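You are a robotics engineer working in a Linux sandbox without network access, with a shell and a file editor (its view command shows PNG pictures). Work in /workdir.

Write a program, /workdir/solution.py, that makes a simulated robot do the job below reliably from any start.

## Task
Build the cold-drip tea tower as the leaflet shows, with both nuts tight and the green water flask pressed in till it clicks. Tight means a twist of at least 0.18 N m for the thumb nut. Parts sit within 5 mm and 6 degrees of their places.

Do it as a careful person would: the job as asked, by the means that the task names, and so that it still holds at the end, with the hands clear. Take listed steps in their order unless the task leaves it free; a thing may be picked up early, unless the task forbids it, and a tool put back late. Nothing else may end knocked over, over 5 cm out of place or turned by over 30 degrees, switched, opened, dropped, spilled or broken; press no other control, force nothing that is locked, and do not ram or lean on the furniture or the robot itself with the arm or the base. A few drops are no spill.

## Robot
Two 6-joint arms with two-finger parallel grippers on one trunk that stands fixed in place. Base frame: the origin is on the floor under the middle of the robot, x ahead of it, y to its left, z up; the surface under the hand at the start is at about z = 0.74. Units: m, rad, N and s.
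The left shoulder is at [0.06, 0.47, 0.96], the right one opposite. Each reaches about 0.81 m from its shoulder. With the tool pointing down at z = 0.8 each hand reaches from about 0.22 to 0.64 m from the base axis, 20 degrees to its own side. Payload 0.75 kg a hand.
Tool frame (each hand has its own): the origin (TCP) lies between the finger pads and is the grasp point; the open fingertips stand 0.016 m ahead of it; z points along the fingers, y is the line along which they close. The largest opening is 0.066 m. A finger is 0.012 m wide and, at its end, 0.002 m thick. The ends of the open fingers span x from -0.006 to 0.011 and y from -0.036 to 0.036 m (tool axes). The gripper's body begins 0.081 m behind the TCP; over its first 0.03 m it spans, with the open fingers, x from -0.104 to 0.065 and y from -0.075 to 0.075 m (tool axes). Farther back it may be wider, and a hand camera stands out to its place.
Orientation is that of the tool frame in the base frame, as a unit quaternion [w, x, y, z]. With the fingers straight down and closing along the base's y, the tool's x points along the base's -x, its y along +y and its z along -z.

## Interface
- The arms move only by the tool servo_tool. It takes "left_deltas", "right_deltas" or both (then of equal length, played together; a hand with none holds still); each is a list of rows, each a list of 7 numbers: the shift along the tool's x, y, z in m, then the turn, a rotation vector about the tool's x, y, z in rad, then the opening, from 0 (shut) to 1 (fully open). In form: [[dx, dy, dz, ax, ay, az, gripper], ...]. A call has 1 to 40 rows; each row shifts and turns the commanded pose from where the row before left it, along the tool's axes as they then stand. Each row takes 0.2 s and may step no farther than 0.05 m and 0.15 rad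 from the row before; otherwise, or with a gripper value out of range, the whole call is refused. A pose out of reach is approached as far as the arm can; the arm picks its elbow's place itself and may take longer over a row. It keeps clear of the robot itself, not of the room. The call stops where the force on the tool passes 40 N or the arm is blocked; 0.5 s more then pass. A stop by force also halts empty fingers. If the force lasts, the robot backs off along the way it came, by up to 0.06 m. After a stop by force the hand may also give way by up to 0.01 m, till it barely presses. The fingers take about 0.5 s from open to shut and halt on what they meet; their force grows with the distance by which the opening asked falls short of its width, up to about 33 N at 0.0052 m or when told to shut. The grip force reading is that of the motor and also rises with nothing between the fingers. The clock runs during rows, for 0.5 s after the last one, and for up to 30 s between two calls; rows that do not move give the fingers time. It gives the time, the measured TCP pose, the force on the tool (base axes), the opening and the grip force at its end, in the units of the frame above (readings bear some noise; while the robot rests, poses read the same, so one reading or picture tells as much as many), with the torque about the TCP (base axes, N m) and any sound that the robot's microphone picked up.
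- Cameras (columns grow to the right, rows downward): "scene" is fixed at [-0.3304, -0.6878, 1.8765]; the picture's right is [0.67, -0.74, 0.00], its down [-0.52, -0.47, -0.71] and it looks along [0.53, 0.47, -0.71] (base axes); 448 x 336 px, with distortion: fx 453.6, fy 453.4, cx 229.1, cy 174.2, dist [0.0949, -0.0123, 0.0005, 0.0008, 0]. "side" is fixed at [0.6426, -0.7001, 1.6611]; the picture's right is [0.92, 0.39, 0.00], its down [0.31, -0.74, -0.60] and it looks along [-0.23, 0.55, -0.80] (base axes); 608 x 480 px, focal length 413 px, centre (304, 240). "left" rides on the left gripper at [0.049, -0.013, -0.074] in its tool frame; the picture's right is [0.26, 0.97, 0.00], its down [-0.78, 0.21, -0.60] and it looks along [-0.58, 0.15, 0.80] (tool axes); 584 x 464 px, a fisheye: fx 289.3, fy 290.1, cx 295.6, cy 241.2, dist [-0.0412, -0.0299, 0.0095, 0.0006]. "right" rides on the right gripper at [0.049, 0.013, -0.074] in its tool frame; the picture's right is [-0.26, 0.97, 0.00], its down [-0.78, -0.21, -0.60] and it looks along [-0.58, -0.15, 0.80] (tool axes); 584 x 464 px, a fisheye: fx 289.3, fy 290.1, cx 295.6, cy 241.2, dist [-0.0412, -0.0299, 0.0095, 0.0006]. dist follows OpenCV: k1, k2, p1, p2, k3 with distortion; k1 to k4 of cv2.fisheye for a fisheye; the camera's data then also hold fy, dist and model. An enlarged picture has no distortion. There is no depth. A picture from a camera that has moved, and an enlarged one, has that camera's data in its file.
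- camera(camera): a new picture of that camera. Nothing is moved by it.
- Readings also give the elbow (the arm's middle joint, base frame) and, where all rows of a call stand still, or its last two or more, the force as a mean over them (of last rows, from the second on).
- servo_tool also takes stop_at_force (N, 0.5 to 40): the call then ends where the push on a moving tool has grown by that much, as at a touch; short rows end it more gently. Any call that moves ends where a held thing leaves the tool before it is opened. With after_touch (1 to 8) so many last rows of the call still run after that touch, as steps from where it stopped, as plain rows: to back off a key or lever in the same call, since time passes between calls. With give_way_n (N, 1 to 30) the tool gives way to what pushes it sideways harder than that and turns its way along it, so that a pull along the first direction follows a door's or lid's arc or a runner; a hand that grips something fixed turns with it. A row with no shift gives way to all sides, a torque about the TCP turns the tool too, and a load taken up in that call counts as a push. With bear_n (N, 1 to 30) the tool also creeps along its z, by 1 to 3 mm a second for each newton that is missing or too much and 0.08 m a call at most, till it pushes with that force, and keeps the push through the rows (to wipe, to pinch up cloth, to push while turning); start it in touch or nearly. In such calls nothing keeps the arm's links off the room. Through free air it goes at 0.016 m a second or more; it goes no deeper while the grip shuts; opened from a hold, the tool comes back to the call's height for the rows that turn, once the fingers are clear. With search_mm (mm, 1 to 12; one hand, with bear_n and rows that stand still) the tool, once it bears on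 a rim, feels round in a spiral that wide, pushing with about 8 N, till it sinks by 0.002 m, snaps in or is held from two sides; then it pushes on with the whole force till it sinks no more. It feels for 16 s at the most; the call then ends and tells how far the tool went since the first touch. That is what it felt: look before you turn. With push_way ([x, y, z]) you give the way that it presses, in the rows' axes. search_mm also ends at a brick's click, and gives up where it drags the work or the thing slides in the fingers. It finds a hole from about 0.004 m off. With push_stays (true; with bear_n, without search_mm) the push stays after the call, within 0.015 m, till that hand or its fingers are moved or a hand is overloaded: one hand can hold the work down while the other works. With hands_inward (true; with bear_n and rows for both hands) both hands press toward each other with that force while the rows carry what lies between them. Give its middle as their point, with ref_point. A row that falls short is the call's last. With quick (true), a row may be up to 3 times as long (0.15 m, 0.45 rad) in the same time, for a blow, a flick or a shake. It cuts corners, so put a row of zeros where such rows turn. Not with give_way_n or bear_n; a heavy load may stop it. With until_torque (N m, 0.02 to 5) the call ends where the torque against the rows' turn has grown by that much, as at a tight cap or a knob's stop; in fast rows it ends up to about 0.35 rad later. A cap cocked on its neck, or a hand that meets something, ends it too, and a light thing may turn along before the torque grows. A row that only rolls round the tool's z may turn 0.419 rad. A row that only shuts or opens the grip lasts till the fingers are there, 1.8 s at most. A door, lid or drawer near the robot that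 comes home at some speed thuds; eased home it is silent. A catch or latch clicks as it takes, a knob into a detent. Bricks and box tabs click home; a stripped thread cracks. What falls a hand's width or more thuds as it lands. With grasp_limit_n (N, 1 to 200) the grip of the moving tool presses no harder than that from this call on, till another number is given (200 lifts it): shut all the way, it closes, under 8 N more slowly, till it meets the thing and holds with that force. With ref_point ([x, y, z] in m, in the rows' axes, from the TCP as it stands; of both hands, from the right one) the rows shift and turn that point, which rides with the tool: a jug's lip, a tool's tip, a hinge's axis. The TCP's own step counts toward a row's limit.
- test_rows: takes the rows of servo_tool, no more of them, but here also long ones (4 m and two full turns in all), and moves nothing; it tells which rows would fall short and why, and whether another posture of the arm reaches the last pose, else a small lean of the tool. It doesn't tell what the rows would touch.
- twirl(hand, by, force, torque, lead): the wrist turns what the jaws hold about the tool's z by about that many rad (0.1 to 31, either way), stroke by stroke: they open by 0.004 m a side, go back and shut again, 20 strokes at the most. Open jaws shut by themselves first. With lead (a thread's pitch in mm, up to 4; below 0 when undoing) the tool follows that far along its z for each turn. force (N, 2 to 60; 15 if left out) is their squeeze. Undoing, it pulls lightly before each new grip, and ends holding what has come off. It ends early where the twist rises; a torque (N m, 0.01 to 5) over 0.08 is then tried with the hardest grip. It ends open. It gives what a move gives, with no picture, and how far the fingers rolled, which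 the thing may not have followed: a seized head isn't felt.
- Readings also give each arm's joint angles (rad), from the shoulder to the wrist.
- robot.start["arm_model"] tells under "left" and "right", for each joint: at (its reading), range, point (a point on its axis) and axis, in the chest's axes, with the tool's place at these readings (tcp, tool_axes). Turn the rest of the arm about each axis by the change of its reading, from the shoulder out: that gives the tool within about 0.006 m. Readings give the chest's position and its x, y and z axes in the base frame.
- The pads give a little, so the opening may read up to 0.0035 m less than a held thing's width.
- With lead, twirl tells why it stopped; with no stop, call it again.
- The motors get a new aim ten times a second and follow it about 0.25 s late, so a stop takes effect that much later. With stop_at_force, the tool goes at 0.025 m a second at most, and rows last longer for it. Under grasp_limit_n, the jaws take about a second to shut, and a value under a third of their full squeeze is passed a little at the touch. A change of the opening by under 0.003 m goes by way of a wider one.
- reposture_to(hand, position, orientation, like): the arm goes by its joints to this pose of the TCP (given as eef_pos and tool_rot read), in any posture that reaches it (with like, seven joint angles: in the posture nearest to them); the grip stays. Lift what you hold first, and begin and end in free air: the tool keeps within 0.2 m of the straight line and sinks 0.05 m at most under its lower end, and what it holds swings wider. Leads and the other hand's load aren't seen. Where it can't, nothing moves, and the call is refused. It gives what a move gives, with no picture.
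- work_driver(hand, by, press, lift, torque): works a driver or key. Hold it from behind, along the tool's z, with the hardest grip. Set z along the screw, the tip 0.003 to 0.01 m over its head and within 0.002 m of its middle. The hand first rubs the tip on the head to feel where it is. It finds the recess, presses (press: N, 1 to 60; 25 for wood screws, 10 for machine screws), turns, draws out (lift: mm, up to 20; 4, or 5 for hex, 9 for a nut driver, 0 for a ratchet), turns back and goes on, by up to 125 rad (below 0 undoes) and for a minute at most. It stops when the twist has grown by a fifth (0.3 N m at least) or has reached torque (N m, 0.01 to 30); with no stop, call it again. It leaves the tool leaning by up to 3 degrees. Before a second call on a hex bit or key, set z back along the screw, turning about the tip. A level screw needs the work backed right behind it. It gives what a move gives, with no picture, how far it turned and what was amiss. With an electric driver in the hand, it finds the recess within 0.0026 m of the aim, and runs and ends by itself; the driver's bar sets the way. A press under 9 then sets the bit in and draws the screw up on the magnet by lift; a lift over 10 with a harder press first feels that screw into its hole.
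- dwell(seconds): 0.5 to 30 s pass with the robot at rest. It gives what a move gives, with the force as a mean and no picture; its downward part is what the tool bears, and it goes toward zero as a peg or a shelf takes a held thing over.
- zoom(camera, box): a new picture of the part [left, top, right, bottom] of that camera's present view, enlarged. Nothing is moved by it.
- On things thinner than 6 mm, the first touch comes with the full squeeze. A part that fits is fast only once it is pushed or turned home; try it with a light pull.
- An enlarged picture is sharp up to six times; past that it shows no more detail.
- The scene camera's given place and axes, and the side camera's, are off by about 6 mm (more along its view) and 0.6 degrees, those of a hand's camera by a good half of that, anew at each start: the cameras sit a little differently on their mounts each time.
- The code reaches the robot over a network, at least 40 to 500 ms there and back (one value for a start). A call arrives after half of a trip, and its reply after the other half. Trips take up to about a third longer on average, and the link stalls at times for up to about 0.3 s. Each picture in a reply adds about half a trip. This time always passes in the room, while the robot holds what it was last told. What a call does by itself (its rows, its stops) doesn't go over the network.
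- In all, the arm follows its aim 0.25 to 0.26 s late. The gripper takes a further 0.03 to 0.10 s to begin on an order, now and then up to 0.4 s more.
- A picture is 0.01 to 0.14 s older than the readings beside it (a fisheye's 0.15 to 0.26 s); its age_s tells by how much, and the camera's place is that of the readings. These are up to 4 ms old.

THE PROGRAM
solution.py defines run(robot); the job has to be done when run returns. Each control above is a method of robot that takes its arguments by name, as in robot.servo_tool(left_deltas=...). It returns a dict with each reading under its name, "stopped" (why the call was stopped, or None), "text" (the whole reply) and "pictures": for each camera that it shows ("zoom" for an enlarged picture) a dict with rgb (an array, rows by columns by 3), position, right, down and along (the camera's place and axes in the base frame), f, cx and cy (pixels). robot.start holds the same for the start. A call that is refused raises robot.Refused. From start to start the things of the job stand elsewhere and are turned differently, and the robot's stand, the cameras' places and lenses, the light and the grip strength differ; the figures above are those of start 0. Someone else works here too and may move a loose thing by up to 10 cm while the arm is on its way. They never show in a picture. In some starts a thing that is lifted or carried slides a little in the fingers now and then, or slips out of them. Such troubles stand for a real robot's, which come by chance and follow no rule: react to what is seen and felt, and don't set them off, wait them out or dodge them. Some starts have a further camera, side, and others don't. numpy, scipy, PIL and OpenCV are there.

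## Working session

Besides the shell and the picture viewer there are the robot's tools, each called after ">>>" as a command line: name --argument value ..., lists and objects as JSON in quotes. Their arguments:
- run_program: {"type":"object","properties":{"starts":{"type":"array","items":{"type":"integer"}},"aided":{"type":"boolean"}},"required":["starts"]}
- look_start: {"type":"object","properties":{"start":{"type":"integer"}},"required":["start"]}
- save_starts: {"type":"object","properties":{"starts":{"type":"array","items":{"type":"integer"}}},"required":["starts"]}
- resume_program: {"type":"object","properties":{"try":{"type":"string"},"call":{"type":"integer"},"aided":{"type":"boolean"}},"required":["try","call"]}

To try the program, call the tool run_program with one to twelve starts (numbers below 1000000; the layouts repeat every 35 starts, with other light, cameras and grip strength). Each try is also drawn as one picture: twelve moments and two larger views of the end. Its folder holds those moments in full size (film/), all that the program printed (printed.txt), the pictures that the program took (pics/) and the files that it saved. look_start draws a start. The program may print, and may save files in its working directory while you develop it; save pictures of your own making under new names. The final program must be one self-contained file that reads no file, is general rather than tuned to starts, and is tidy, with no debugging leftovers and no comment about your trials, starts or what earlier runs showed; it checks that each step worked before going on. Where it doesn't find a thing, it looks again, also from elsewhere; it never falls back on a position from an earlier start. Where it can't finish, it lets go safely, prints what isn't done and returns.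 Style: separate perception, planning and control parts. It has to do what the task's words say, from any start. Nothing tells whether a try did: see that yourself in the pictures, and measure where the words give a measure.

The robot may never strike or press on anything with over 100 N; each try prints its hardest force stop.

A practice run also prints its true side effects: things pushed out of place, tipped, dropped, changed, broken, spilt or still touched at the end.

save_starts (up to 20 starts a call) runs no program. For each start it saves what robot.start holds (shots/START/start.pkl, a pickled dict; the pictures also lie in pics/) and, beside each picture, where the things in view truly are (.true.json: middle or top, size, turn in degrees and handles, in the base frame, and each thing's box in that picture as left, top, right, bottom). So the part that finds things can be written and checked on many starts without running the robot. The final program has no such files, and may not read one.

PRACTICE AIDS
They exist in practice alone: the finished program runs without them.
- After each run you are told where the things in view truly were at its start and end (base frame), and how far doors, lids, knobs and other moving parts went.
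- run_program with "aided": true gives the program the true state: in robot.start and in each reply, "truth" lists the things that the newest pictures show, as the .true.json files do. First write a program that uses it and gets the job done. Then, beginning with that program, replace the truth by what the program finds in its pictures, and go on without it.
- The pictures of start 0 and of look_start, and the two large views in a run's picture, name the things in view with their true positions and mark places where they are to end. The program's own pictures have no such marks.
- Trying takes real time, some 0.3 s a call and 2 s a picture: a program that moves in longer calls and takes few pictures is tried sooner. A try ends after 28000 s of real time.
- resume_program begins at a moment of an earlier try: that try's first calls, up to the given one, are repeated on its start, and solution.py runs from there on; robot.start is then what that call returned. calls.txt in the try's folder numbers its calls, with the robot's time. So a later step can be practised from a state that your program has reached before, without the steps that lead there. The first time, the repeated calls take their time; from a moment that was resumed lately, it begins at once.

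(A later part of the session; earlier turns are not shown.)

```bash
cd /workdir; cat src/30_camera.py src/35_edges.py
```

```text
# ======================================================================================
# Perception: pictures
# ======================================================================================

class Station:
    """Where a hand's camera stood for some pictures, from both arms' readings at the time."""

    def __init__(self, own, other):
        self.chain, self.q, self.gap = own
        self.other = other
        self.update()

    def update(self):
        """Follows a change of the arm's calibration."""
        self.frame = self.chain.camera(self.q)

    @property
    def middle(self):
        return self.frame[:3, 3]

    def robot_pieces(self):
        """The solids of the robot that may be in the way."""
        return arm_pieces(self.chain, self.q, self.gap)[:4] + arm_pieces(*self.other)


class View:
    """A picture of a hand's camera, whole or enlarged."""

    def __init__(self, picture, station):
        self.rgb, self.station = picture["rgb"], station
        self.focal = np.array([picture["f"], picture.get("fy", picture["f"])])
        self.centre = np.array([picture["cx"], picture["cy"]]) - 0.5
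        self.fisheye = picture["dist"] if picture.get("model") == "fisheye" else None
        self.size = np.array(self.rgb.shape[1::-1])
        self.tone = cv2.GaussianBlur(np.log(self.rgb + np.float32(25)), (0, 0), 0.7)

    @property
    def frame(self):
        return self.station.frame

    @property
    def eye(self):
        return self.station.middle

    def _bent(self, angle):
        k, square = self.fisheye, angle * angle
        return angle * (1 + square * (k[0] + square * (k[1] + square * (k[2] + square * k[3]))))

    def pixels_of(self, local):
        """Pixels of points in the camera's frame."""
        if self.fisheye is None:
            flat = local[..., :2] / np.maximum(local[..., 2:], 1e-3)
        else:
            radius = length(local[..., :2])[..., None] + 1e-12
            angle = np.minimum(np.arctan2(radius, local[..., 2:]), 1.5)
            flat = local[..., :2] * self._bent(angle) / radius
        return flat * self.focal + self.centre

    def project(self, points):
        return self.pixels_of(within(self.frame, points))

    def slopes(self, points):
        """Pixels of points, and their change (n, 2, 3) with the points' places."""
        pixels = self.project(points)
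        return pixels, np.stack([(self.project(points + step) - pixels) / 1e-5
                                 for step in np.eye(3) * 1e-5], -1)

    def bearings(self, pixels):
        """Unit rays through pixels, in the camera's frame."""
        flat = (pixels - self.centre) / self.focal
        if self.fisheye is None:
            return unit(np.c_[flat, np.ones(len(flat))])
        table = np.linspace(0, 1.5, 600)
        angle = np.interp(length(flat), self._bent(table), table)
        return np.c_[unit(flat) * np.sin(angle)[:, None], np.cos(angle)]

    def shows(self, pixels, border=4):
        """Which pixels lie in the picture."""
        inside = ((pixels > border) & (pixels < self.size - 1 - border)).all(-1)
        if self.fisheye is not None:
            inside &= length(pixels - self.centre) < self.focal[0] - border
        return inside

    def free_pixels(self, border):
        """A mask of the picture, less the robot and a border round it."""
        free = self.shows(np.dstack(np.meshgrid(*map(np.arange, self.size))), 0).astype(np.uint8)
        for piece in self.station.robot_pieces():
            corners = within(self.frame, carry(piece.frame, piece.solid.corners))
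            local = np.linspace(corners[:, None], corners[None], 12).reshape(-1, 3)
            local = local[local[:, 2] > 0.3 * length(local)]
            if len(local) > 2:
                cv2.fillConvexPoly(free, cv2.convexHull(self.pixels_of(local).astype(np.int32)), 0)
        return cv2.erode(free, np.ones((2 * border + 1,) * 2, np.uint8))


# ======================================================================================
# Perception: self-calibration of the arms
# ======================================================================================

class Calibration:
    """Finds both arms' errors from what their cameras see of the still room."""

    def __init__(self, chains):
        self.chains = list(chains)
        self.width = len(Chain.ERROR_SPREAD)
        self.mean = np.zeros(self.width * len(self.chains))
        self.information = np.diag(np.tile(Chain.ERROR_SPREAD ** -2, len(self.chains)))

    def values(self):
        return np.concatenate([chain.errors for chain in self.chains])

    def shift(self, step, views):
        for chain, part in zip(self.chains, step.reshape(-1, self.width)):
            chain.errors = chain.errors + part
        for view in views:
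            view.station.update()

    def jacobian(self, station):
        """Twist of a camera for a change of each error of both arms."""
        result = np.zeros((6, len(self.mean)))
        first = self.chains.index(station.chain) * self.width
        result[:, first:first + self.width] = station.chain.camera_jacobian(station.q)
        return result

    def solve(self, views):
        """Calibrates; returns the least number of agreeing sightings that an arm has."""
        found = [self._features(view) for view in views]
        owner = np.concatenate([np.full(len(at), i) for i, (at, _) in enumerate(found)])
        rays = np.vstack([view.bearings(at) for view, (at, _) in zip(views, found)])
        pairs = self._matches([descriptors for _, descriptors in found])
        pairs = self._fit_pairs(views, owner, rays, pairs)
        seen = owner[self._fit_tracks(views, owner, rays, pairs)]
        return min(sum(views[i].station.chain is chain for i in seen) for chain in self.chains)

    @staticmethod
    def _features(view):
        grey = (np.sqrt(cv2.cvtColor(view.rgb, cv2.COLOR_RGB2GRAY) / 255) * 255).astype(np.uint8)
        sift = cv2.SIFT_create(1200, 3, 0.012, 10, 1.3, enable_precise_upscale=True)
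        keys, descriptors = sift.detectAndCompute(grey, view.free_pixels(16))
        if len(keys) < 2:
            return np.zeros((2, 2)), np.zeros((2, 128), np.float32)
        descriptors = np.sqrt(descriptors / (descriptors.sum(1, keepdims=True) + 1e-6))
        return np.array([key.pt for key in keys]), descriptors

    @staticmethod
    def _matches(descriptors):
        first = np.cumsum([0] + [len(d) for d in descriptors])
        pairs = []
        for i, j in itertools.combinations(range(len(descriptors)), 2):
            alike = descriptors[i] @ descriptors[j].T
            rows, best = np.arange(len(alike)), alike.argmax(1)
            top = alike[rows, best]
            mutual = alike.max(0)[best] == top
            alike[rows, best] = 0
            good = mutual & (1 - top < 0.6 * (1 - alike.max(1)))
            if good.sum() >= 15:
                pairs.append(np.c_[first[i] + rows[good], first[j] + best[good]])
        return np.vstack(pairs) if pairs else np.zeros((0, 2), int)

    def _state(self, views):
        poses = np.array([view.frame for view in views])
        return poses[:, :3, 3], poses[:, :3, :3], np.array([self.jacobian(v.station) for v in views])

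    def _fit_pairs(self, views, owner, rays, pairs):
        """Makes the two rays of each match meet; returns the matches for which they do."""
        i, j = owner[pairs.T]
        for tolerance in np.geomspace(0.1, 0.002, 22):
            places, axes, slopes = self._state(views)
            a, b = np.einsum("nij,nj->ni", axes[owner], rays)[pairs.T]
            line = places[j] - places[i]
            across_a, across_b, normal = np.cross(line, a), np.cross(line, b), np.cross(a, b)
            norm = np.hypot(length(across_a), length(across_b)) + 1e-3
            miss = (line * normal).sum(1) / norm
            by_line = normal - (miss / norm)[:, None] * (np.cross(a, across_a) + np.cross(b, across_b))
            rows = (np.einsum("nk,nkp->np", np.c_[-by_line, np.cross(across_b, a)], slopes[i])
                    + np.einsum("nk,nkp->np", np.c_[by_line, np.cross(b, across_a)], slopes[j]))
            rows /= norm[:, None]
            weighted = rows.T / (tolerance ** 2 + miss ** 2) / 4
            pull = weighted @ miss + self.information @ (self.values() - self.mean)
            self.shift(-np.linalg.solve(weighted @ rows + self.information, pull), views)
        return pairs[np.abs(miss) < 0.004]

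    def _fit_tracks(self, views, owner, rays, pairs):
        """Bundle adjustment; returns the features that agree with the result."""
        graph = sparse.coo_matrix((np.ones(len(pairs)), pairs.T), (len(rays),) * 2)
        label = connected_components(graph, directed=False)[1]
        used = np.flatnonzero(np.bincount(label)[label] >= 3)
        if len(used) < 30:
            return used
        track = np.unique(label[used], return_inverse=True)[1]
        gather = sparse.csr_matrix((np.ones(len(used)), (track, np.arange(len(used)))))
        owner, rays = owner[used], rays[used]

        def by_track(terms):
            return (gather @ terms.reshape(len(used), -1)).reshape(-1, *terms.shape[1:])

        places, axes, _ = self._state(views)
        ray = np.einsum("nij,nj->ni", axes[owner], rays)
        across = np.eye(3) * 1.000001 - ray[:, :, None] * ray[:, None]
        points = np.linalg.solve(by_track(across), by_track(across @ places[owner, :, None]))[..., 0]
        for tolerance in np.r_[np.geomspace(0.006, 0.0015, 8), [0.0015] * 4]:
            places, axes, slopes = self._state(views)
            sight = points[track] - places[owner]
            way = unit(sight)
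            miss = way - np.einsum("nij,nj->ni", axes[owner], rays)
            weight = (length(sight) > 0.08) / (0.003 * (1 + (length(miss) / tolerance) ** 2 / 2))
            by_point = (np.eye(3) - way[:, :, None] * way[:, None]) / length(sight)[:, None, None]
            by_camera = np.concatenate([-by_point, np.cross(np.eye(3), way[:, None])], 2)
            by_error = weight[:, None, None] * by_camera @ slopes[owner]
            by_point, weighted = weight[:, None, None] * by_point, weight[:, None] * miss
            spread = np.linalg.inv(by_track(by_point @ by_point) + np.eye(3))
            coupling = by_track(by_point @ by_error)
            point_pull = by_track(by_point @ weighted[..., None])
            flat, reduced = by_error.reshape(-1, len(self.mean)), spread @ coupling
            information = (self.information + flat.T @ flat
                           - np.einsum("nip,niq->pq", coupling, reduced))
            pull = (self.information @ (self.values() - self.mean) + flat.T @ weighted.ravel()
                    - np.einsum("nip,ni->p", reduced, point_pull[..., 0]))
            step = -np.linalg.solve(information, pull)
            points -= (spread @ point_pull)[..., 0] + reduced @ step
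            self.shift(step, views)
        self.mean, self.information = self.values(), information
        agree = length(miss) < 0.004
        self.landmarks = points[by_track(agree * 1.0) >= 4]
        return used[agree]


# ======================================================================================
# Perception: fitting parts to the edges in pictures
# ======================================================================================

class Outline:
    """The edges of one thing that one view should show."""

    FAINT = 0.008

    def __init__(self, thing, view, screens):
        self.thing, self.view = thing, view
        eye = within(thing.frame, view.eye)
        step = np.clip(5 * length(eye - thing.solid.middle) / view.focal[0], 2 * MM, 4 * MM)
        points, tangents = thing.solid.edges(eye, step)
        places = carry(thing.frame, points)
        keep = view.shows(view.project(places)) & (np.abs((unit(eye - points) * tangents).sum(1)) < 0.97)
        for screen in screens:
            if screen is not thing and keep.any() and self._may_hide(screen):
                keep[keep] = ~screen.hides(places[keep], view.eye, self._margin(screen))
        self.points, self.tangents = points[keep], tangents[keep]

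    @staticmethod
    def _margin(screen):
        return -0.2 * MM if isinstance(screen, Thing) else 1.0 * MM

    def _may_hide(self, screen):
        ways = np.array([screen.middle, self.thing.middle]) - self.view.eye
        reaches = np.array([screen.solid.reach, self.thing.solid.reach]) / length(ways)
        apart = np.arccos(np.clip(unit(ways[0]) @ unit(ways[1]), -1, 1))
        return reaches.max() > 1 or apart < np.arcsin(reaches).sum()

    def match(self, tolerance):
        """Looks across each edge point for the likeliest edge in the picture.

        Gives the points, the pixels by which they move across the edge for a shift, the
        pixels by which they miss, the tolerance in pixels and how clear the edges are.
        """
        places = carry(self.thing.frame, self.points)
        pixels, slopes = self.view.slopes(places)
        along = unit(np.einsum("nij,nj->ni", slopes, self.tangents @ self.thing.frame[:3, :3].T))
        across = along[:, ::-1] * [1, -1]
        rates = np.einsum("ni,nij->nj", across, slopes)
        spread = np.clip(tolerance * length(rates), 0.7, 24)
        reach = int(2.5 * spread.max()) + 3
        steps = np.arange(-reach, reach + 1)
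        line = pixels[:, None] + steps[:, None] * across[:, None]
        strip = np.mean([cv2.remap(self.view.tone, np.float32(line + aside * along[:, None]), None,
                                   cv2.INTER_LINEAR, borderMode=cv2.BORDER_REPLICATE)
                         for aside in (-2.4, -1.2, 0, 1.2, 2.4)], 0)
        contrast = length(strip[:, 2:] - strip[:, :-2]) / 2
        before, here, after = contrast[:, :-2], contrast[:, 1:-1], contrast[:, 2:]
        peak = (here > before) & (here >= after)
        offsets = steps[2:-2] + peak * (before - after) / (2 * np.minimum(before - 2 * here + after, -1e-6))
        clear = peak * here ** 2 / (here ** 2 + (1.5 * self.FAINT) ** 2)
        best = (clear * np.sqrt(here) * np.exp(-0.5 * (offsets / spread[:, None]) ** 2)).argmax(1)
        rows = np.arange(len(best))
        return places, rates, offsets[rows, best], spread, clear[rows, best]

    def support(self):
        """For each edge point, how well the picture bears it out: 0 to 1."""
        _, _, miss, spread, clear = self.match(0.6 * MM)
        return np.minimum(2 * clear, 1) * np.exp(-0.5 * (miss / spread) ** 2)


def outlines_of(things, views, screens):
    found = [Outline(thing, view, pieces + list(screens))
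             for view, pieces in ((view, view.station.robot_pieces()) for view in views) for thing in things
             if view.shows(view.project(carry(thing.frame, thing.solid.skin))).any()]
    return [outline for outline in found if len(outline.points) >= 6]


def support_of(thing, outlines):
    """The share of a thing's edge points that the pictures bear out, and their number."""
    shares = [outline.support() for outline in outlines if outline.thing is thing]
    return (np.concatenate(shares).mean(), sum(map(len, shares))) if shares else (0.0, 0)


class Fit:
    """Moves things and cameras, each within its spread, till edges and pictures agree.

    `spreads` gives for each thing and station that may move six standard deviations: of the
    shift of its middle and of its turn, in base axes.
    """

    def __init__(self, things, views, screens, spreads, calibration=None):
        self.things, self.views, self.screens, self.calibration = things, views, screens, calibration
        self.slots = {body: slice(6 * i, 6 * i + 6) for i, body in enumerate(spreads)}
        self.prior = np.diag(np.concatenate(list(spreads.values())) ** -2.0)
        self.moved = np.zeros(len(self.prior))
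        self.arms = slice(len(self.prior), None)
        if calibration:
            self.prior = block_diag(self.prior, calibration.information)
            self.moved = np.r_[self.moved, calibration.values() - calibration.mean]
        self.information, self.outlines = self.prior, []

    def solve(self, tolerance, finest=0.3 * MM):
        count = 3 + int(3 * np.log(tolerance / finest))
        for k, tolerance in enumerate(np.r_[np.geomspace(tolerance, finest, count), finest]):
            if k in (0, count // 2):
                self.outlines = outlines_of(self.things, self.views, self.screens)
            self._step(tolerance)
        return self

    def support(self, thing):
        return support_of(thing, self.outlines)

    def doubt(self, thing, point):
        """The standard deviations of the place of a point of a thing."""
        slot = self.slots[thing]
        lever = np.c_[np.eye(3), np.cross(np.eye(3), thing.middle - point)]
        return np.sqrt(np.diag(lever @ np.linalg.inv(self.information)[slot, slot] @ lever.T))

    def _step(self, tolerance):
        information, pull = self.prior.copy(), -self.prior @ self.moved
        for outline in self.outlines:
            thing, view = outline.thing, outline.view
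            places, rates, miss, spread, clear = outline.match(tolerance)
            rows = np.zeros((len(miss), len(pull)))
            by_camera = -np.c_[rates, np.cross(places - view.eye, rates)]
            if thing in self.slots:
                rows[:, self.slots[thing]] = np.c_[rates, np.cross(places - thing.middle, rates)]
            if view.station in self.slots:
                rows[:, self.slots[view.station]] = by_camera
            elif self.calibration:
                rows[:, self.arms] = by_camera @ self.calibration.jacobian(view.station)
            weighted = rows.T * (clear / (1 + (miss / spread) ** 2) ** 2 / spread ** 2 / 2)
            information += weighted @ rows
            pull += weighted @ miss
        step = np.linalg.solve(information, pull)
        self.information, self.moved = information, self.moved + step
        for body, slot in self.slots.items():
            pivot = pose(body.middle)
            body.frame = nudged(pivot, step[slot]) @ inverse(pivot) @ body.frame
        if self.calibration:
            self.calibration.shift(step[self.arms], self.views)


def spread_of(level, height, tilt, yaw):
    return np.array([level, level, height, tilt, tilt, yaw])


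# ======================================================================================
# Perception: finding parts on the table
# ======================================================================================

def tint_of(tone):
    return np.stack([tone[..., 0] - tone[..., 1], tone[..., 2] - tone[..., 1], tone[..., 1]], -1)


class Overview:
    """The table from above, as several views agree on it at each height."""

    CELL, LAYER, COARSE = 1.5 * MM, 3 * MM, 8

    def __init__(self, views, low, high):
        self.low = np.array(low, float)
        self.blocks = np.ceil(np.subtract(high, low) / self.CELL / self.COARSE).astype(int)
        self.views, self.layers = views, {}
        self.pictures = [np.dstack([view.tone - self._mat_tone(view, free), free])
                         for view, free in ((view, view.free_pixels(5)) for view in views)]

    @staticmethod
    def _mat_tone(view, free):
        spots = np.mgrid[0.28:0.7:0.01, -0.55:0.5:0.01, TABLE_Z:1].reshape(3, -1).T
        pixels = view.project(spots)
        columns, rows = pixels[view.shows(pixels)].astype(int).T
        tones = view.tone[rows, columns][free[rows, columns] > 0]
        return np.median(tones if len(tones) > 20 else view.tone.reshape(-1, 3), 0)

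    def layer(self, index):
        """The edges (as doubled directions) and the tint that the views show on one level."""
        if index not in self.layers:
            cells = (np.indices(self.blocks).transpose(1, 2, 0) + 0.5) * self.COARSE - 0.5
            spots = np.dstack([self.low + cells * self.CELL,
                               np.full(self.blocks, TABLE_Z + index * self.LAYER)])
            total = np.zeros((*self.blocks * self.COARSE, 6), np.float32)
            for view, picture in zip(self.views, self.pictures):
                self._add_view(total, view, picture, spots)
            mean = total[..., :5] / (total[..., 5:] + 0.05)
            edges = cv2.GaussianBlur(mean[..., :2], (0, 0), 0.7).view(np.complex64)
            self.layers[index] = edges, tint_of(mean[..., 2:])
        return self.layers[index]

    def _add_view(self, total, view, picture, spots):
        sight, pixels, n = view.eye - spots, view.project(spots), self.COARSE
        worth = np.clip(0.3 * sight[..., 2] / length(sight) ** 2, 0, 1) ** 2
        j, i, wide, high = cv2.boundingRect(np.uint8(view.shows(pixels, -10) & (worth > 0.03)))
        if not wide:
            return
        fine = cv2.resize(np.float32(np.dstack([pixels, worth])[i:i + high, j:j + wide]), None, fx=n, fy=n)
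        flat = cv2.remap(picture, fine[..., :2], None, cv2.INTER_LINEAR)
        weight = fine[..., 2] * cv2.erode(np.floor(flat[..., 3]), np.ones((3, 3)))
        dx, dy = (cv2.Sobel(flat, -1, *order, scale=1 / 8) for order in ((0, 1), (1, 0)))
        xx, yy, xy = (cv2.transform(a * b, np.ones((1, 4))) for a, b in ((dx, dx), (dy, dy), (dx, dy)))
        scale = weight / (cv2.dilate(xx + yy, np.ones((3, 3))) + 0.025 ** 2)
        total[i * n:(i + high) * n, j * n:(j + wide) * n] += cv2.merge(
            [(xx - yy) * scale, 2 * xy * scale] + [plane * weight for plane in cv2.split(flat)])

    def candidates(self, kind, rest, count):
        """The likeliest places of a part that lies on the table as `rest` has it, with scores.

        A guess is a cell and a turn. Coarse guesses are sifted by tint, then by edges too;
        the best of them are refined.
        """
        period = kind.period if abs(rest[2, 2]) > 0.99 else 2 * np.pi
        yaws = np.linspace(0, period, int(period * kind.shape.reach / (3 * MM)) + 1, endpoint=False)
        body, shape = Thing(kind, rest), (*self.blocks * self.COARSE, len(yaws))
        top = self._top_of(body)
        likeness = {index: tint_likeness(kind, self.layer(index)[1]) for index in set(self._levels(top))}
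        near = cv2.blur(np.float32(np.max(list(likeness.values()), 0)), (35, 35))[::3, ::3]
        cells = np.argwhere(near >= min(0.06 + kind.shape.reach, near.max())) * 3
        guesses = np.vstack([np.c_[cells, np.full(len(cells), k)] for k in range(0, len(yaws), 2)])
        guesses = guesses[np.argsort(-self._tint_score(guesses, yaws, top[::4], likeness))[:80000]]

        def judged(guesses):
            return (self._edge_score(guesses, yaws, body)
                    * (0.15 + self._tint_score(guesses, yaws, top, likeness)))

        guesses = guesses[np.argsort(-judged(guesses))[:2000]]
        around = np.argwhere(np.ones((3, 3, min(3, len(yaws))))) - 1
        guesses = (guesses[:, None] + around).reshape(-1, 3) % shape
        score = judged(guesses)
        found = []
        for _ in range(count):
            best = guesses[score.argmax()]
            place = pose([*self.low + best[:2] * self.CELL, TABLE_Z], about_z(yaws[best[2]]))
            found.append((score.max(), Thing(kind, place @ rest)))
            score[length(guesses[:, :2] - best[:2]) * self.CELL < 24 * MM] = -1
        return found

    @staticmethod
    def _top_of(body):
        """Some points of a body that show from above."""
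        skin = carry(body.frame, body.solid.skin)
        low, high = skin.min(0), skin.max(0)
        columns = np.mgrid[low[0]:high[0]:11j, low[1]:high[1]:9j, high[2]:0:-MM]
        columns = columns.reshape(3, 99, -1).transpose(1, 2, 0)
        depth = body.distance(columns)
        solid = depth.min(1) < -0.7 * MM
        return columns[solid, (depth[solid] < 0).argmax(1)]

    def _levels(self, points):
        return np.rint(points[:, 2] / self.LAYER).astype(int)

    def _cells(self, guesses, yaws, point):
        """Flat indices of the cells on which each guess puts a point of the part."""
        turned, width = complex(*point[:2]) * np.exp(1j * yaws) / self.CELL, self.blocks[1] * self.COARSE
        shifts = (np.rint(turned.real) * width + np.rint(turned.imag)).astype(int)
        return guesses[:, 0] * width + guesses[:, 1] + shifts[guesses[:, 2]]

    def _tint_score(self, guesses, yaws, points, likeness):
        return sum(likeness[level].take(self._cells(guesses, yaws, point), mode="clip")
                   for point, level in zip(points, self._levels(points))) / len(points)

    def _edge_score(self, guesses, yaws, body):
        points, tangents = body.edges(np.array([1e-3, 0, 5]), max(body.solid.reach / 14, 3 * MM))
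        flat = np.abs(tangents[:, 2]) < 0.5
        total = 0
        for point, tangent, level in zip(points[flat], tangents[flat], self._levels(points[flat])):
            edges = self.layer(level)[0].take(self._cells(guesses, yaws, point), mode="clip")
            total -= (edges * np.exp(-2j * (heading(tangent) + yaws))[guesses[:, 2]]).real
        return total / flat.sum()


def tint_likeness(kind, tint):
    spread = np.r_[0.04 + 0.25 * np.abs(kind.tint[:2]) + 0.05 * length(kind.tint[:2]), 0.35]
    return np.exp(-0.5 * (((tint - kind.tint) / spread) ** 2).sum(-1))
```

```bash
cd /workdir; cat src/40_scene.py
```

```text
# ======================================================================================
# Perception: what stands where
# ======================================================================================

TABLE_AREA = np.array([[0.2, -0.72], [0.9, 0.66]])
ON_TABLE = spread_of(10 * MM, 0.1 * MM, 0.001, 0.2)
FALLEN = spread_of(10 * MM, 2 * MM, 0.05, 0.2)
ON_TOWER = spread_of(1 * MM, 0.5 * MM, 0.006, 0.01)
IN_HAND = spread_of(3 * MM, 3 * MM, 0.04, 0.03)
CAMERA_PLAY = spread_of(1 * MM, 1 * MM, 0.003, 0.003)
SHOWS = 0.45


def play_of(views):
    return {view.station: CAMERA_PLAY for view in views}


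def best_views(thing, views, count):
    def worth(view):
        shown = view.shows(view.project(carry(thing.frame, thing.solid.skin))).mean()
        return shown / length(view.eye - thing.middle)
    return [view for view in sorted(views, key=worth)[-count:] if worth(view) > 0]


def gap_between(first, second):
    return second.distance(carry(first.frame, first.solid.skin)).min()


def overlap(first, second):
    return (length(first.middle - second.middle) < first.solid.reach + second.solid.reach
            and min(gap_between(first, second), gap_between(second, first)) < -0.5 * MM)


class Scene:
    """The parts found so far, and the leaflet, which is in the arms' way.

    `built` gives the pose in which each part of the tower belongs, the plinth first.
    """

    def __init__(self, chains):
        self.calibration = Calibration(chains)
        self.things, self.built = [], {}
        self.furniture = [Placed(PLATFORM, pose()),
                          Placed(box((200, 1000), (-800, 800), (700, 840)), pose())]

    def all_of(self, kind):
        return [thing for thing in self.things if thing.kind is kind]

    def missing(self):
        return [kind for kind, count in STOCK.items() for _ in range(count - len(self.all_of(kind)))]

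    def loose(self, kind):
        return [thing for thing in self.all_of(kind) if thing not in self.built]

    def forget(self, thing):
        self.things.remove(thing)
        self.built.pop(thing, None)

    def straighten(self):
        """Takes the tower, which sways a little under a hand, to stand straight again."""
        for thing, frame in self.built.items():
            thing.frame = frame

    def take_stock(self, views):
        """Calibrates the arms and finds the parts, both from the same views."""
        self.calibration.solve(views)
        for _ in range(2):
            if self.missing() and self.search(views, *TABLE_AREA):
                spreads = dict.fromkeys(self.things, ON_TABLE)
                Fit(self.things, views, self.things, spreads, self.calibration).solve(2 * MM)
        self.furniture[1:] = [self._leaflet(self.calibration.landmarks)]

    def search(self, views, low, high, fallen=False):
        """Looks for the missing parts in an area of the table; returns those it finds."""
        overview, found = Overview(views, low, high), []
        guesses = [guess for kind in dict.fromkeys(self.missing())
                   for rest in (kind.rests if fallen else [kind.rest])
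                   for guess in overview.candidates(kind, rest, 3 * STOCK[kind])]
        guesses = [thing for score, thing in sorted(guesses, key=lambda guess: -guess[0]) if score > 0.15]
        while guesses := [guess for guess in guesses if guess.kind in self.missing()
                          and not any(overlap(guess, other) for other in self.things)]:
            rivals = [guess for guess in guesses if guess is guesses[0]
                      or fallen and guess.kind is guesses[0].kind and overlap(guess, guesses[0])]
            shares = [self.refit(rival, best_views(rival, views, 6)) for rival in rivals]
            if max(shares) > SHOWS:
                found.append(rivals[np.argmax(shares)])
                self.things.append(found[-1])
            guesses = [guess for guess in guesses if guess not in rivals]
        return found

    def refit(self, thing, views):
        """Measures a loose part anew; tells how well it shows."""
        laid_out = np.allclose(thing.frame[2], raised(thing.kind.rest, TABLE_Z)[2], atol=0.003)
        spread, before = ON_TABLE if laid_out else FALLEN, thing.frame
        Fit([thing], views, self.things, {thing: spread}).solve(2.5 * MM, 1 * MM)
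        share, points = Fit([thing], views, self.things,
                            {thing: spread, **play_of(views)}).solve(1 * MM).support(thing)
        thing.spin_like(before)
        for view in views:
            view.station.update()
        return share * (points >= 20)

    def confirm(self, thing, views):
        """Tells whether a loose part is about where it was; if so, it is measured anew."""
        before = thing.frame
        if self.refit(thing, views) < SHOWS:
            thing.frame = before
        return thing.frame is not before

    def measure_at_tower(self, thing, views, pivot):
        """Measures a part at the tower against what is built; tells how well it shows."""
        self.straighten()
        self.track(thing, [view for view in views if view.fisheye is not None], pivot)
        others = [other for other in self.built if other is not thing]
        spreads = {thing: IN_HAND, **dict.fromkeys(others[1:], ON_TOWER), **play_of(views)}
        return Fit([thing] + others, views, self.things, spreads).solve(1.5 * MM).support(thing)[0]

    def track(self, thing, views, pivot):
        """Finds a part again that may have slid or swung about the y axis of `pivot`."""
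        expected, random, best = thing.frame, np.random.default_rng(0), (-1, None)
        for attempt in range(24):
            slip = random.normal(0, [4 * MM, MM, 4 * MM, 0.05, 0.15, 0.05]) * np.sqrt(attempt / 8)
            thing.frame = pivot @ nudged(pose(), slip) @ inverse(pivot) @ expected
            Fit([thing], views, self.things, {thing: 2 * IN_HAND}).solve(3 * MM, 1 * MM)
            fit = Fit([thing], views, self.things, {thing: IN_HAND, **play_of(views)}).solve(0.8 * MM, 0.5 * MM)
            best = max(best, (fit.support(thing)[0], thing.frame), key=lambda found: found[0])
            for view in views:
                view.station.update()
            if best[0] > 0.75 - 0.012 * attempt:
                break
        thing.frame = best[1]

    @staticmethod
    def _leaflet(landmarks):
        """A block behind the leaning plane on which most of the high landmarks lie."""
        points = landmarks[(np.abs(landmarks - [0.8, 0.1, 0.92]) < [0.25, 0.6, 0.13]).all(1)]
        if len(points) < 20:
            return Placed(box((680, 1000), (-150, 500), (740, 1040)), pose())
        trios = points[np.random.default_rng(0).integers(len(points), size=(200, 3))]
        normals = unit(np.cross(trios[:, 1] - trios[:, 0], trios[:, 2] - trios[:, 0]))
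        close = np.abs(((points - trios[:, :1]) * normals[:, None]).sum(2)) < 4 * MM
        points = points[close[(close.sum(1) * (length(normals) > 0.9)).argmax()]]
        normal = np.linalg.svd(points - points.mean(0), full_matrices=False)[2][2]
        normal *= np.sign(normal[0])
        across = unit(np.cross(UP, normal))
        frame = pose(points.mean(0), np.c_[normal, across, np.cross(normal, across)])
        local = within(frame, points) / MM
        return Placed(box((-2, 150), (local[:, 1].min() - 25, local[:, 1].max() + 25),
                          (-300, local[:, 2].max() + 25)), frame)
```

```bash
cd /workdir; cat src/50_plan.py
```

```text
# ======================================================================================
# Planning: the leaflet's steps and the ways to hold each part
# ======================================================================================

class Setback(Exception):
    """Something did not go as planned; the step has to be tried again."""


class Step(NamedTuple):
    """A part goes onto a `support`: its foot comes `height` mm above the support's foot
    and `aside` mm along the plinth from the middle, after `depth` mm of sliding in
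    and, before that, `lead_in` mm of passing over something loosely."""

    kind: Kind
    support: Kind
    height: float
    depth: float
    aside: float = 0
    lead_in: float = 0


STEPS = (
    Step(POST, PLINTH, 6, 24, POST_OFFSET),
    Step(POST, PLINTH, 6, 24, -POST_OFFSET),
    Step(CARAFE, PLINTH, 25, 5),
    Step(FUNNEL, CARAFE, 77, 8),
    Step(SQUARE_SHELF, POST, 134, 118, lead_in=25),
    Step(CHAMBER, SQUARE_SHELF, -2.5, 14.5),
    Step(SIEVE, CHAMBER, 27, 48),
    Step(TEA_BALL, SIEVE, 53, 5),
    Step(SPREADER, SIEVE, 51.5, 6.5),
    Step(ROUND_SHELF, POST, 252, 25),
    Step(NUT, POST, 271.5, 5.5, POST_OFFSET),
    Step(NUT, POST, 271.5, 5.5, -POST_OFFSET),
    Step(DRIPPER, ROUND_SHELF, -6, 18),
    Step(FLASK, DRIPPER, 27.5, 12.5),
    Step(LID, FLASK, 81, 7))


class Grasp(NamedTuple):
    """The tool's pose in a part's frame, the width held, and how much it is disliked."""

    frame: np.ndarray
    width: float
    cost: float


def grasps(width, spots, tilts, azimuths=(0,), pad=9):
    """Grasps with the point `pad` mm ahead of the TCP at each (x, z, cost) of a part."""
    return [Grasp(pose(np.array([x, 0, z]) * MM, aimed(np.radians(azimuth), np.radians(tilt)))
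                  @ pose(np.array([-3, 0, -pad]) * MM), width * MM, cost)
            for x, z, cost in spots for tilt in tilts for azimuth in azimuths]


ANY_TILT = range(-90, 91, 10)
STEEP_TILT = range(-50, 51, 10)
GRASPS = {
    POST: grasps(22, [(0, 112, 0), (0, 85, 0.3), (0, 60, 0.8)], range(-130, 131, 10)),
    CARAFE: grasps(50, [(0, 77, 0)], ANY_TILT),
    FUNNEL: grasps(54, [(0, 14, 0)], ANY_TILT),
    SQUARE_SHELF: grasps(56, [(-x, 10, 0) for x in (60, 68, 76)], (30, 40, 45, 50, 55), pad=11),
    CHAMBER: grasps(54, [(0, 58, 0)], ANY_TILT),
    SIEVE: grasps(54, [(0, 56, 0)], ANY_TILT, pad=11),
    TEA_BALL: grasps(27, [(0, 14, 0)], STEEP_TILT, pad=11),
    SPREADER: grasps(52, [(0, 14, 0)], ANY_TILT, pad=11),
    ROUND_SHELF: grasps(56, [(-x, 10, x / 60) for x in (0, 20, 40, 60, 76)], STEEP_TILT, pad=11),
    NUT: grasps(27.5, [(0, 11, 0)], ANY_TILT, pad=11),
    DRIPPER: grasps(44, [(0, 31, 0)], ANY_TILT, [a + b for a in (90, 270) for b in range(-45, 46, 15)]),
    FLASK: grasps(60, [(0, 68, 0)], ANY_TILT),
    LID: grasps(16, [(0, 23, 0)], STEEP_TILT, pad=11)}

STROKES = ((np.pi * 5 / 6, 0.0), (np.pi * 2 / 3, 0.2), (np.pi / 2, 0.6), (np.pi / 3, 1.6))  # sweep, cost


def opening_for(width):
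    return min(width + 20 * MM, FULL_GAP)


def lookalikes(kind, frame):
    """The poses in which a part looks the same as in `frame`."""
    angles = np.arange(0, 2 * np.pi - 0.01, kind.period or np.pi / 12)
    return np.array([spun(frame, angle) for angle in angles])


# ======================================================================================
# Planning: room for the arms
# ======================================================================================

def strain(q):
    """How awkward postures are for fine work; infinite where they are unfit for it."""
    room = np.concatenate([np.minimum(q - JOINT_LOW, JOINT_HIGH - q) - 0.05,
                           (q[..., 2:3] - 0.45) / 2, (np.abs(q[..., 4:5]) - 0.22) / 2], -1)
    cost = np.exp(-room / 0.12).sum(-1) + 0.06 * (q[..., [3, 5]] ** 2).sum(-1) + 0.3 * (q[..., 4] < 0)
    return np.where((room > 0).all(-1), cost, np.inf)


@functools.cache
def skin_of(solid, step):
    return solid.skin(step)


class Clearance:
    """Tells how much room one arm, and what it holds, has to spare among obstacles."""

    PLENTY = 30 * MM

    def __init__(self, chain, gap, obstacles, load=None, floor=TABLE_Z):
        self.chain, self.obstacles, self.floor = chain, list(obstacles), floor
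        self.middles = np.array([obstacle.middle for obstacle in self.obstacles])
        self.reaches = np.array([obstacle.solid.reach for obstacle in self.obstacles])
        skins = [carry(piece.frame, skin_of(piece.solid, (7 if k < 4 else 12) * MM))
                 for k, piece in enumerate(hand_pieces(chain.side, gap))]
        self.hand = np.vstack(skins)
        self.margins = np.interp(self.hand[:, 2], [-0.16, -0.08, 0], np.array([10, 4, 0.5]) * MM)
        if load is not None:
            self.hand = np.vstack([self.hand, carry(load.frame, load.solid.skin)])
            self.margins = np.r_[self.margins, np.zeros(len(load.solid.skin))]
        self.limb = skin_of(ARM_PIECE, 24 * MM)
        self.margins = np.r_[self.margins, np.full(len(self.limb), 12 * MM)]

    def at(self, q):
        points = np.vstack([carry(self.chain.tool(q), self.hand),
                            carry(self.chain.limbs(q)[0], self.limb)])
        room = min(self.PLENTY, (points[:, 2] - self.floor - self.margins).min())
        near = cdist(self.middles, points) < self.reaches[:, None] + self.PLENTY
        for k in np.flatnonzero(near.any(1)):
            room = min(room, (self.obstacles[k].distance(points[near[k]]) - self.margins[near[k]]).min())
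        return room

    def path(self, start, goal):
        """Postures that lead from `start` to `goal` with room to spare."""
        ends = np.array([start, goal])
        allowed = np.array([self.at(start), self.at(goal)]) - 2 * MM

        def travel(a, b):
            return length((b - a) * [0.6, 0.6, 0.45, 0.15, 0.2, 0.1])

        def free(a, b, room):
            count = int(travel(a, b) / 0.02) + 2
            shares = np.linspace(0, 1, count)[np.argsort((np.arange(count) * 0.618 + 0.5) % 1)]
            return all(self.at(q) >= min(room, *(allowed + 0.15 * travel(ends, q)))
                       for q in a + shares[:, None] * (b - a))

        for room, count in ((20 * MM, 60), (12 * MM, 250)):
            stops = self._detours(start, goal, count)
            stops = np.vstack([ends] + [q for q in stops if self.at(q) >= room])
            cost, checked = travel(stops[:, None], stops) + 0.03, set()
            for _ in range(6 * count):
                total, previous = dijkstra(cost, indices=1, return_predecessors=True)
                if np.isinf(total[0]):
                    break
                route = [0]
                while route[-1] != 1:
                    route.append(previous[route[-1]])
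                for a, b in itertools.pairwise(route):
                    if (a, b) not in checked and not free(stops[a], stops[b], room):
                        cost[a, b] = cost[b, a] = 0
                        break
                    checked.add((a, b))
                else:
                    return stops[route[1:]]
        raise Setback(f"the {self.chain.side} arm has no free path")

    def _detours(self, start, goal, count):
        """Postures above and behind both ends, and scattered between them."""
        random, stops = np.random.default_rng(count), []
        for q in (start, goal):
            tool = self.chain.tool(q)
            stops += [self.chain.joints(raised(tool, up) @ pose((0, 0, -back)), q[4] < 0)
                      for up in (0, 0.04, 0.1, 0.2) for back in (0, 0.05, 0.12) if up or back]
        between = start + np.clip(random.uniform(-0.2, 1.2, (count, 1)), 0, 1) * (goal - start)
        stops = np.vstack([stops, between + random.normal([0, -0.3, 0.1, 0, 0, 0], 0.3, (count, 6))])
        return stops[((stops > JOINT_LOW + 0.08) & (stops < JOINT_HIGH - 0.08)).all(1)
                     & (stops[:, 2] > 0.5) & (np.abs(stops[:, 4]) > 0.25) & (stops[:, 1] > -0.9)]


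# ======================================================================================
# Planning: taking, setting down and watching
# ======================================================================================

class Stance(NamedTuple):
    """How an arm holds a part where it stands.

    It comes and goes by `rise` straight above, and can turn the part clockwise by `sweep`.
    """

    cost: float
    side: str
    grasp: Grasp
    part: np.ndarray
    flipped: bool
    rise: float
    sweep: float

    @property
    def tool(self):
        return self.part @ self.grasp.frame


def passes(part, rise, sweep, spacing):
    """Poses that a part passes as it is raised, and as it is turned."""
    return np.array([raised(part, height) for height in np.linspace(0, rise, 2 + int(rise / spacing))]
                    + [spun(part, -angle) for angle in np.arange(sweep, 0, -10 * spacing)])


class Planner:
    def __init__(self, scene, chains):
        self.scene, self.chains = scene, chains

    def obstacles(self, *left_out):
        return self.scene.furniture + [thing for thing in self.scene.things if thing not in left_out]

    def seat(self, step):
        """The pose in which a step's part belongs, on the parts as they now stand."""
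        plinth = self.scene.all_of(PLINTH)[0].frame
        yaw = wrap(heading(plinth[:3, 0]) + np.pi / 2, np.pi) - np.pi / 2
        place = carry(pose(plinth[:3, 3], about_z(yaw)), np.array([step.aside, 0, step.height]) * MM)
        spots = np.array([carry(thing.frame, UP * step.height * MM) for thing in self.scene.built
                          if thing.kind is step.support])
        if step.support is POST and not step.aside:
            place, yaw = spots.mean(0), yaw + wrap(heading(spots[1] - spots[0]) - yaw, np.pi)
        elif step.support is not PLINTH:
            place = spots[length((spots - place)[:, :2]).argmin()]
        return pose(place, about_z(yaw))

    def stances(self, side, thing, grasp, frame, rise, sweeps):
        """The stances within an arm's reach for a part at `frame`, the easiest first."""
        parts = lookalikes(thing.kind, frame)
        tools = parts @ grasp.frame
        parts, found = parts[(np.abs(tools[:, 2, 1]) < 0.14) & (tools[:, 2, 2] < 0.4)], []
        for (sweep, extra), flipped in itertools.product(sweeps, (False, True)):
            postures = self.chains[side].joints(passes(parts, rise, sweep, 0.04) @ grasp.frame, flipped)
            found += [Stance(cost + extra, side, grasp, part, flipped, rise, sweep)
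                      for cost, part in zip(strain(postures).max(0), parts) if cost < np.inf]
        return sorted(found, key=lambda stance: stance.cost)

    def roomy(self, thing, stances):
        """The best of these stances, now with the cost of its crampedness; None if none fits."""
        best = None
        if stances:
            chain = self.chains[stances[0].side]
            clearance = Clearance(chain, opening_for(stances[0].grasp.width), self.obstacles(thing))
        for stance in stances:
            if best and stance.cost > best.cost - 0.3:
                break
            room = np.inf
            for part in passes(stance.part, stance.rise, stance.sweep, 0.03):
                if room > 0:
                    room = min(room, clearance.at(chain.joints(part @ stance.grasp.frame, stance.flipped)))
            cost = stance.cost + np.exp(-room / (4 * MM))
            if room > 0 and (not best or cost < best.cost):
                best = stance._replace(cost=cost)
        return best

    @staticmethod
    def rise_over(thing, grasp, frame):
        """How far the hand must rise for its fingertips to be well above the part."""
        top = carry(frame, thing.solid.skin)[:, 2].max()
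        return top - min(carry(frame @ grasp.frame, (3 * MM, 0, 9 * MM))[2], top) + 40 * MM

    def options(self, thing, frame, depth=0.0, sweeps=((0.0, 0.0),)):
        """For each arm and grasp, the stances in reach for a part that is `depth` deep in at `frame`."""
        return {(side, k): self.stances(side, thing, grasp, frame,
                                        depth + 25 * MM if depth else self.rise_over(thing, grasp, frame), sweeps)
                for side in self.chains for k, grasp in enumerate(GRASPS[thing.kind])}

    def turning(self, nut):
        """The best stance in which to turn a nut that stands on its stud."""
        options = self.options(nut, nut.frame, 5 * MM, STROKES).values()
        stances = [stance for stances in options if (stance := self.roomy(nut, stances))]
        if not stances:
            raise Setback("no arm can turn the nut")
        return min(stances, key=lambda stance: stance.cost + stance.tool[2, 2])

    def carry_between(self, thing, sources, targets, known):
        """The cheapest pair of stances with one grasp, and its cost."""
        def checked(stances):
            if id(stances) not in known:
                known[id(stances)] = stances, self.roomy(thing, stances)
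            return known[id(stances)][1]

        def least(key):
            return sources[key][0].cost + targets[key][0].cost + sources[key][0].grasp.cost

        best, tries = (np.inf, None, None), 0
        for key in sorted((key for key in sources if sources[key] and targets[key]), key=least):
            if least(key) > best[0] or tries > 8:
                break
            if (put := checked(targets[key])) and (take := checked(sources[key])):
                tries += 1
                if take.cost + put.cost + take.grasp.cost < best[0]:
                    best = take.cost + put.cost + take.grasp.cost, take, put
        return best

    def transfer(self, thing, step):
        """The next move of a part: stances to take and to put it, and whether that fits it.

        Where no arm can both take and fit it with ease, it is first set down elsewhere.
        """
        known = {}
        sources = self.options(thing, thing.frame)
        targets = self.options(thing, self.seat(step), (step.depth + step.lead_in) * MM)
        cost, take, put = self.carry_between(thing, sources, targets, known)
        best, found = (cost - 3.0, take, put, True), 0
        for spot in self.free_spots(thing) if cost > 5.0 else ():
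            between = self.options(thing, spot)
            onward = self.carry_between(thing, between, targets, known)[0]
            if onward < best[0]:
                cost, take, put = self.carry_between(thing, sources, between, known)
                found += cost < np.inf
                if onward + cost / 2 < best[0]:
                    best = onward + cost / 2, take, put, False
            if found >= 12:
                break
        if best[1] is None:
            raise Setback("no arm can take it")
        return best[1:]

    def free_spots(self, thing):
        """Poses on the table, clear of everything, where a part may be set down for a while."""
        kind, random = thing.kind, np.random.default_rng(0)
        guesses = random.uniform([0.27, -0.3, -np.pi], [0.52, 0.3, np.pi], (900 if kind.period else 150, 3))
        obstacles, count = self.obstacles(thing), 0
        for x, y, yaw in guesses[np.argsort(length(guesses[:, :2] - [0.35, 0]))]:
            spot = Thing(kind, pose((x, y, TABLE_Z), about_z(yaw)) @ kind.rest)
            if (count < 150 and carry(spot.frame, kind.shape.skin)[:, 0].min() > 0.25
                    and all(gap_between(spot, other) > 20 * MM for other in obstacles)):
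                count += 1
                yield spot.frame

    def viewpoint(self, side, gap, spots, obstacles, azimuths, slope):
        """The cost and the posture of a good view of the spots; no posture if there is none.

        The camera should look along one of the azimuths, and down at about that slope.
        """
        chain, middle, random = self.chains[side], spots.mean(0), np.random.default_rng(1)
        nearest = 0.15 + 0.8 * length(spots - middle).max()
        low, high = [-np.pi, slope - 0.4, nearest, -np.pi, -0.3], [np.pi, slope + 0.5, nearest + 0.2, np.pi, 0.4]
        guesses = random.uniform(low, high, (4000, 5))
        angles = np.c_[guesses[:, 0], np.pi / 2 + guesses[:, 1], guesses[:, 3]]
        looks = Rotation.from_euler("ZYZ", angles)
        cameras = np.tile(pose(), (len(guesses), 1, 1))
        cameras[:, :3, 3] = middle - looks.apply(UP) * guesses[:, 2:3]
        cameras[:, :3, :3] = (looks * Rotation.from_euler("X", -guesses[:, 4:])).as_matrix()
        postures = chain.joints(cameras @ inverse(chain.eye()))
        cost = strain(postures) + 8 * (guesses[:, 2] - nearest) + 2 * (guesses[:, 1] - slope) ** 2
        cost += 2.5 * (1 - np.cos(guesses[:, :1] - azimuths).max(1))
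        clearance, best = Clearance(chain, gap, obstacles), (np.inf, None)
        for k in np.argsort(cost)[:250]:
            if cost[k] >= best[0]:
                break
            if clearance.at(postures[k]) >= 25 * MM:
                hidden = unit(within(cameras[k], spots))[:, 2] < 0.75
                for screen in obstacles + arm_pieces(chain, postures[k], gap)[:2]:
                    hidden |= screen.hides(spots, cameras[k, :3, 3], 0)
                if cost[k] + 4 * hidden.mean() < best[0]:
                    best = cost[k] + 4 * hidden.mean(), postures[k]
        return best
```

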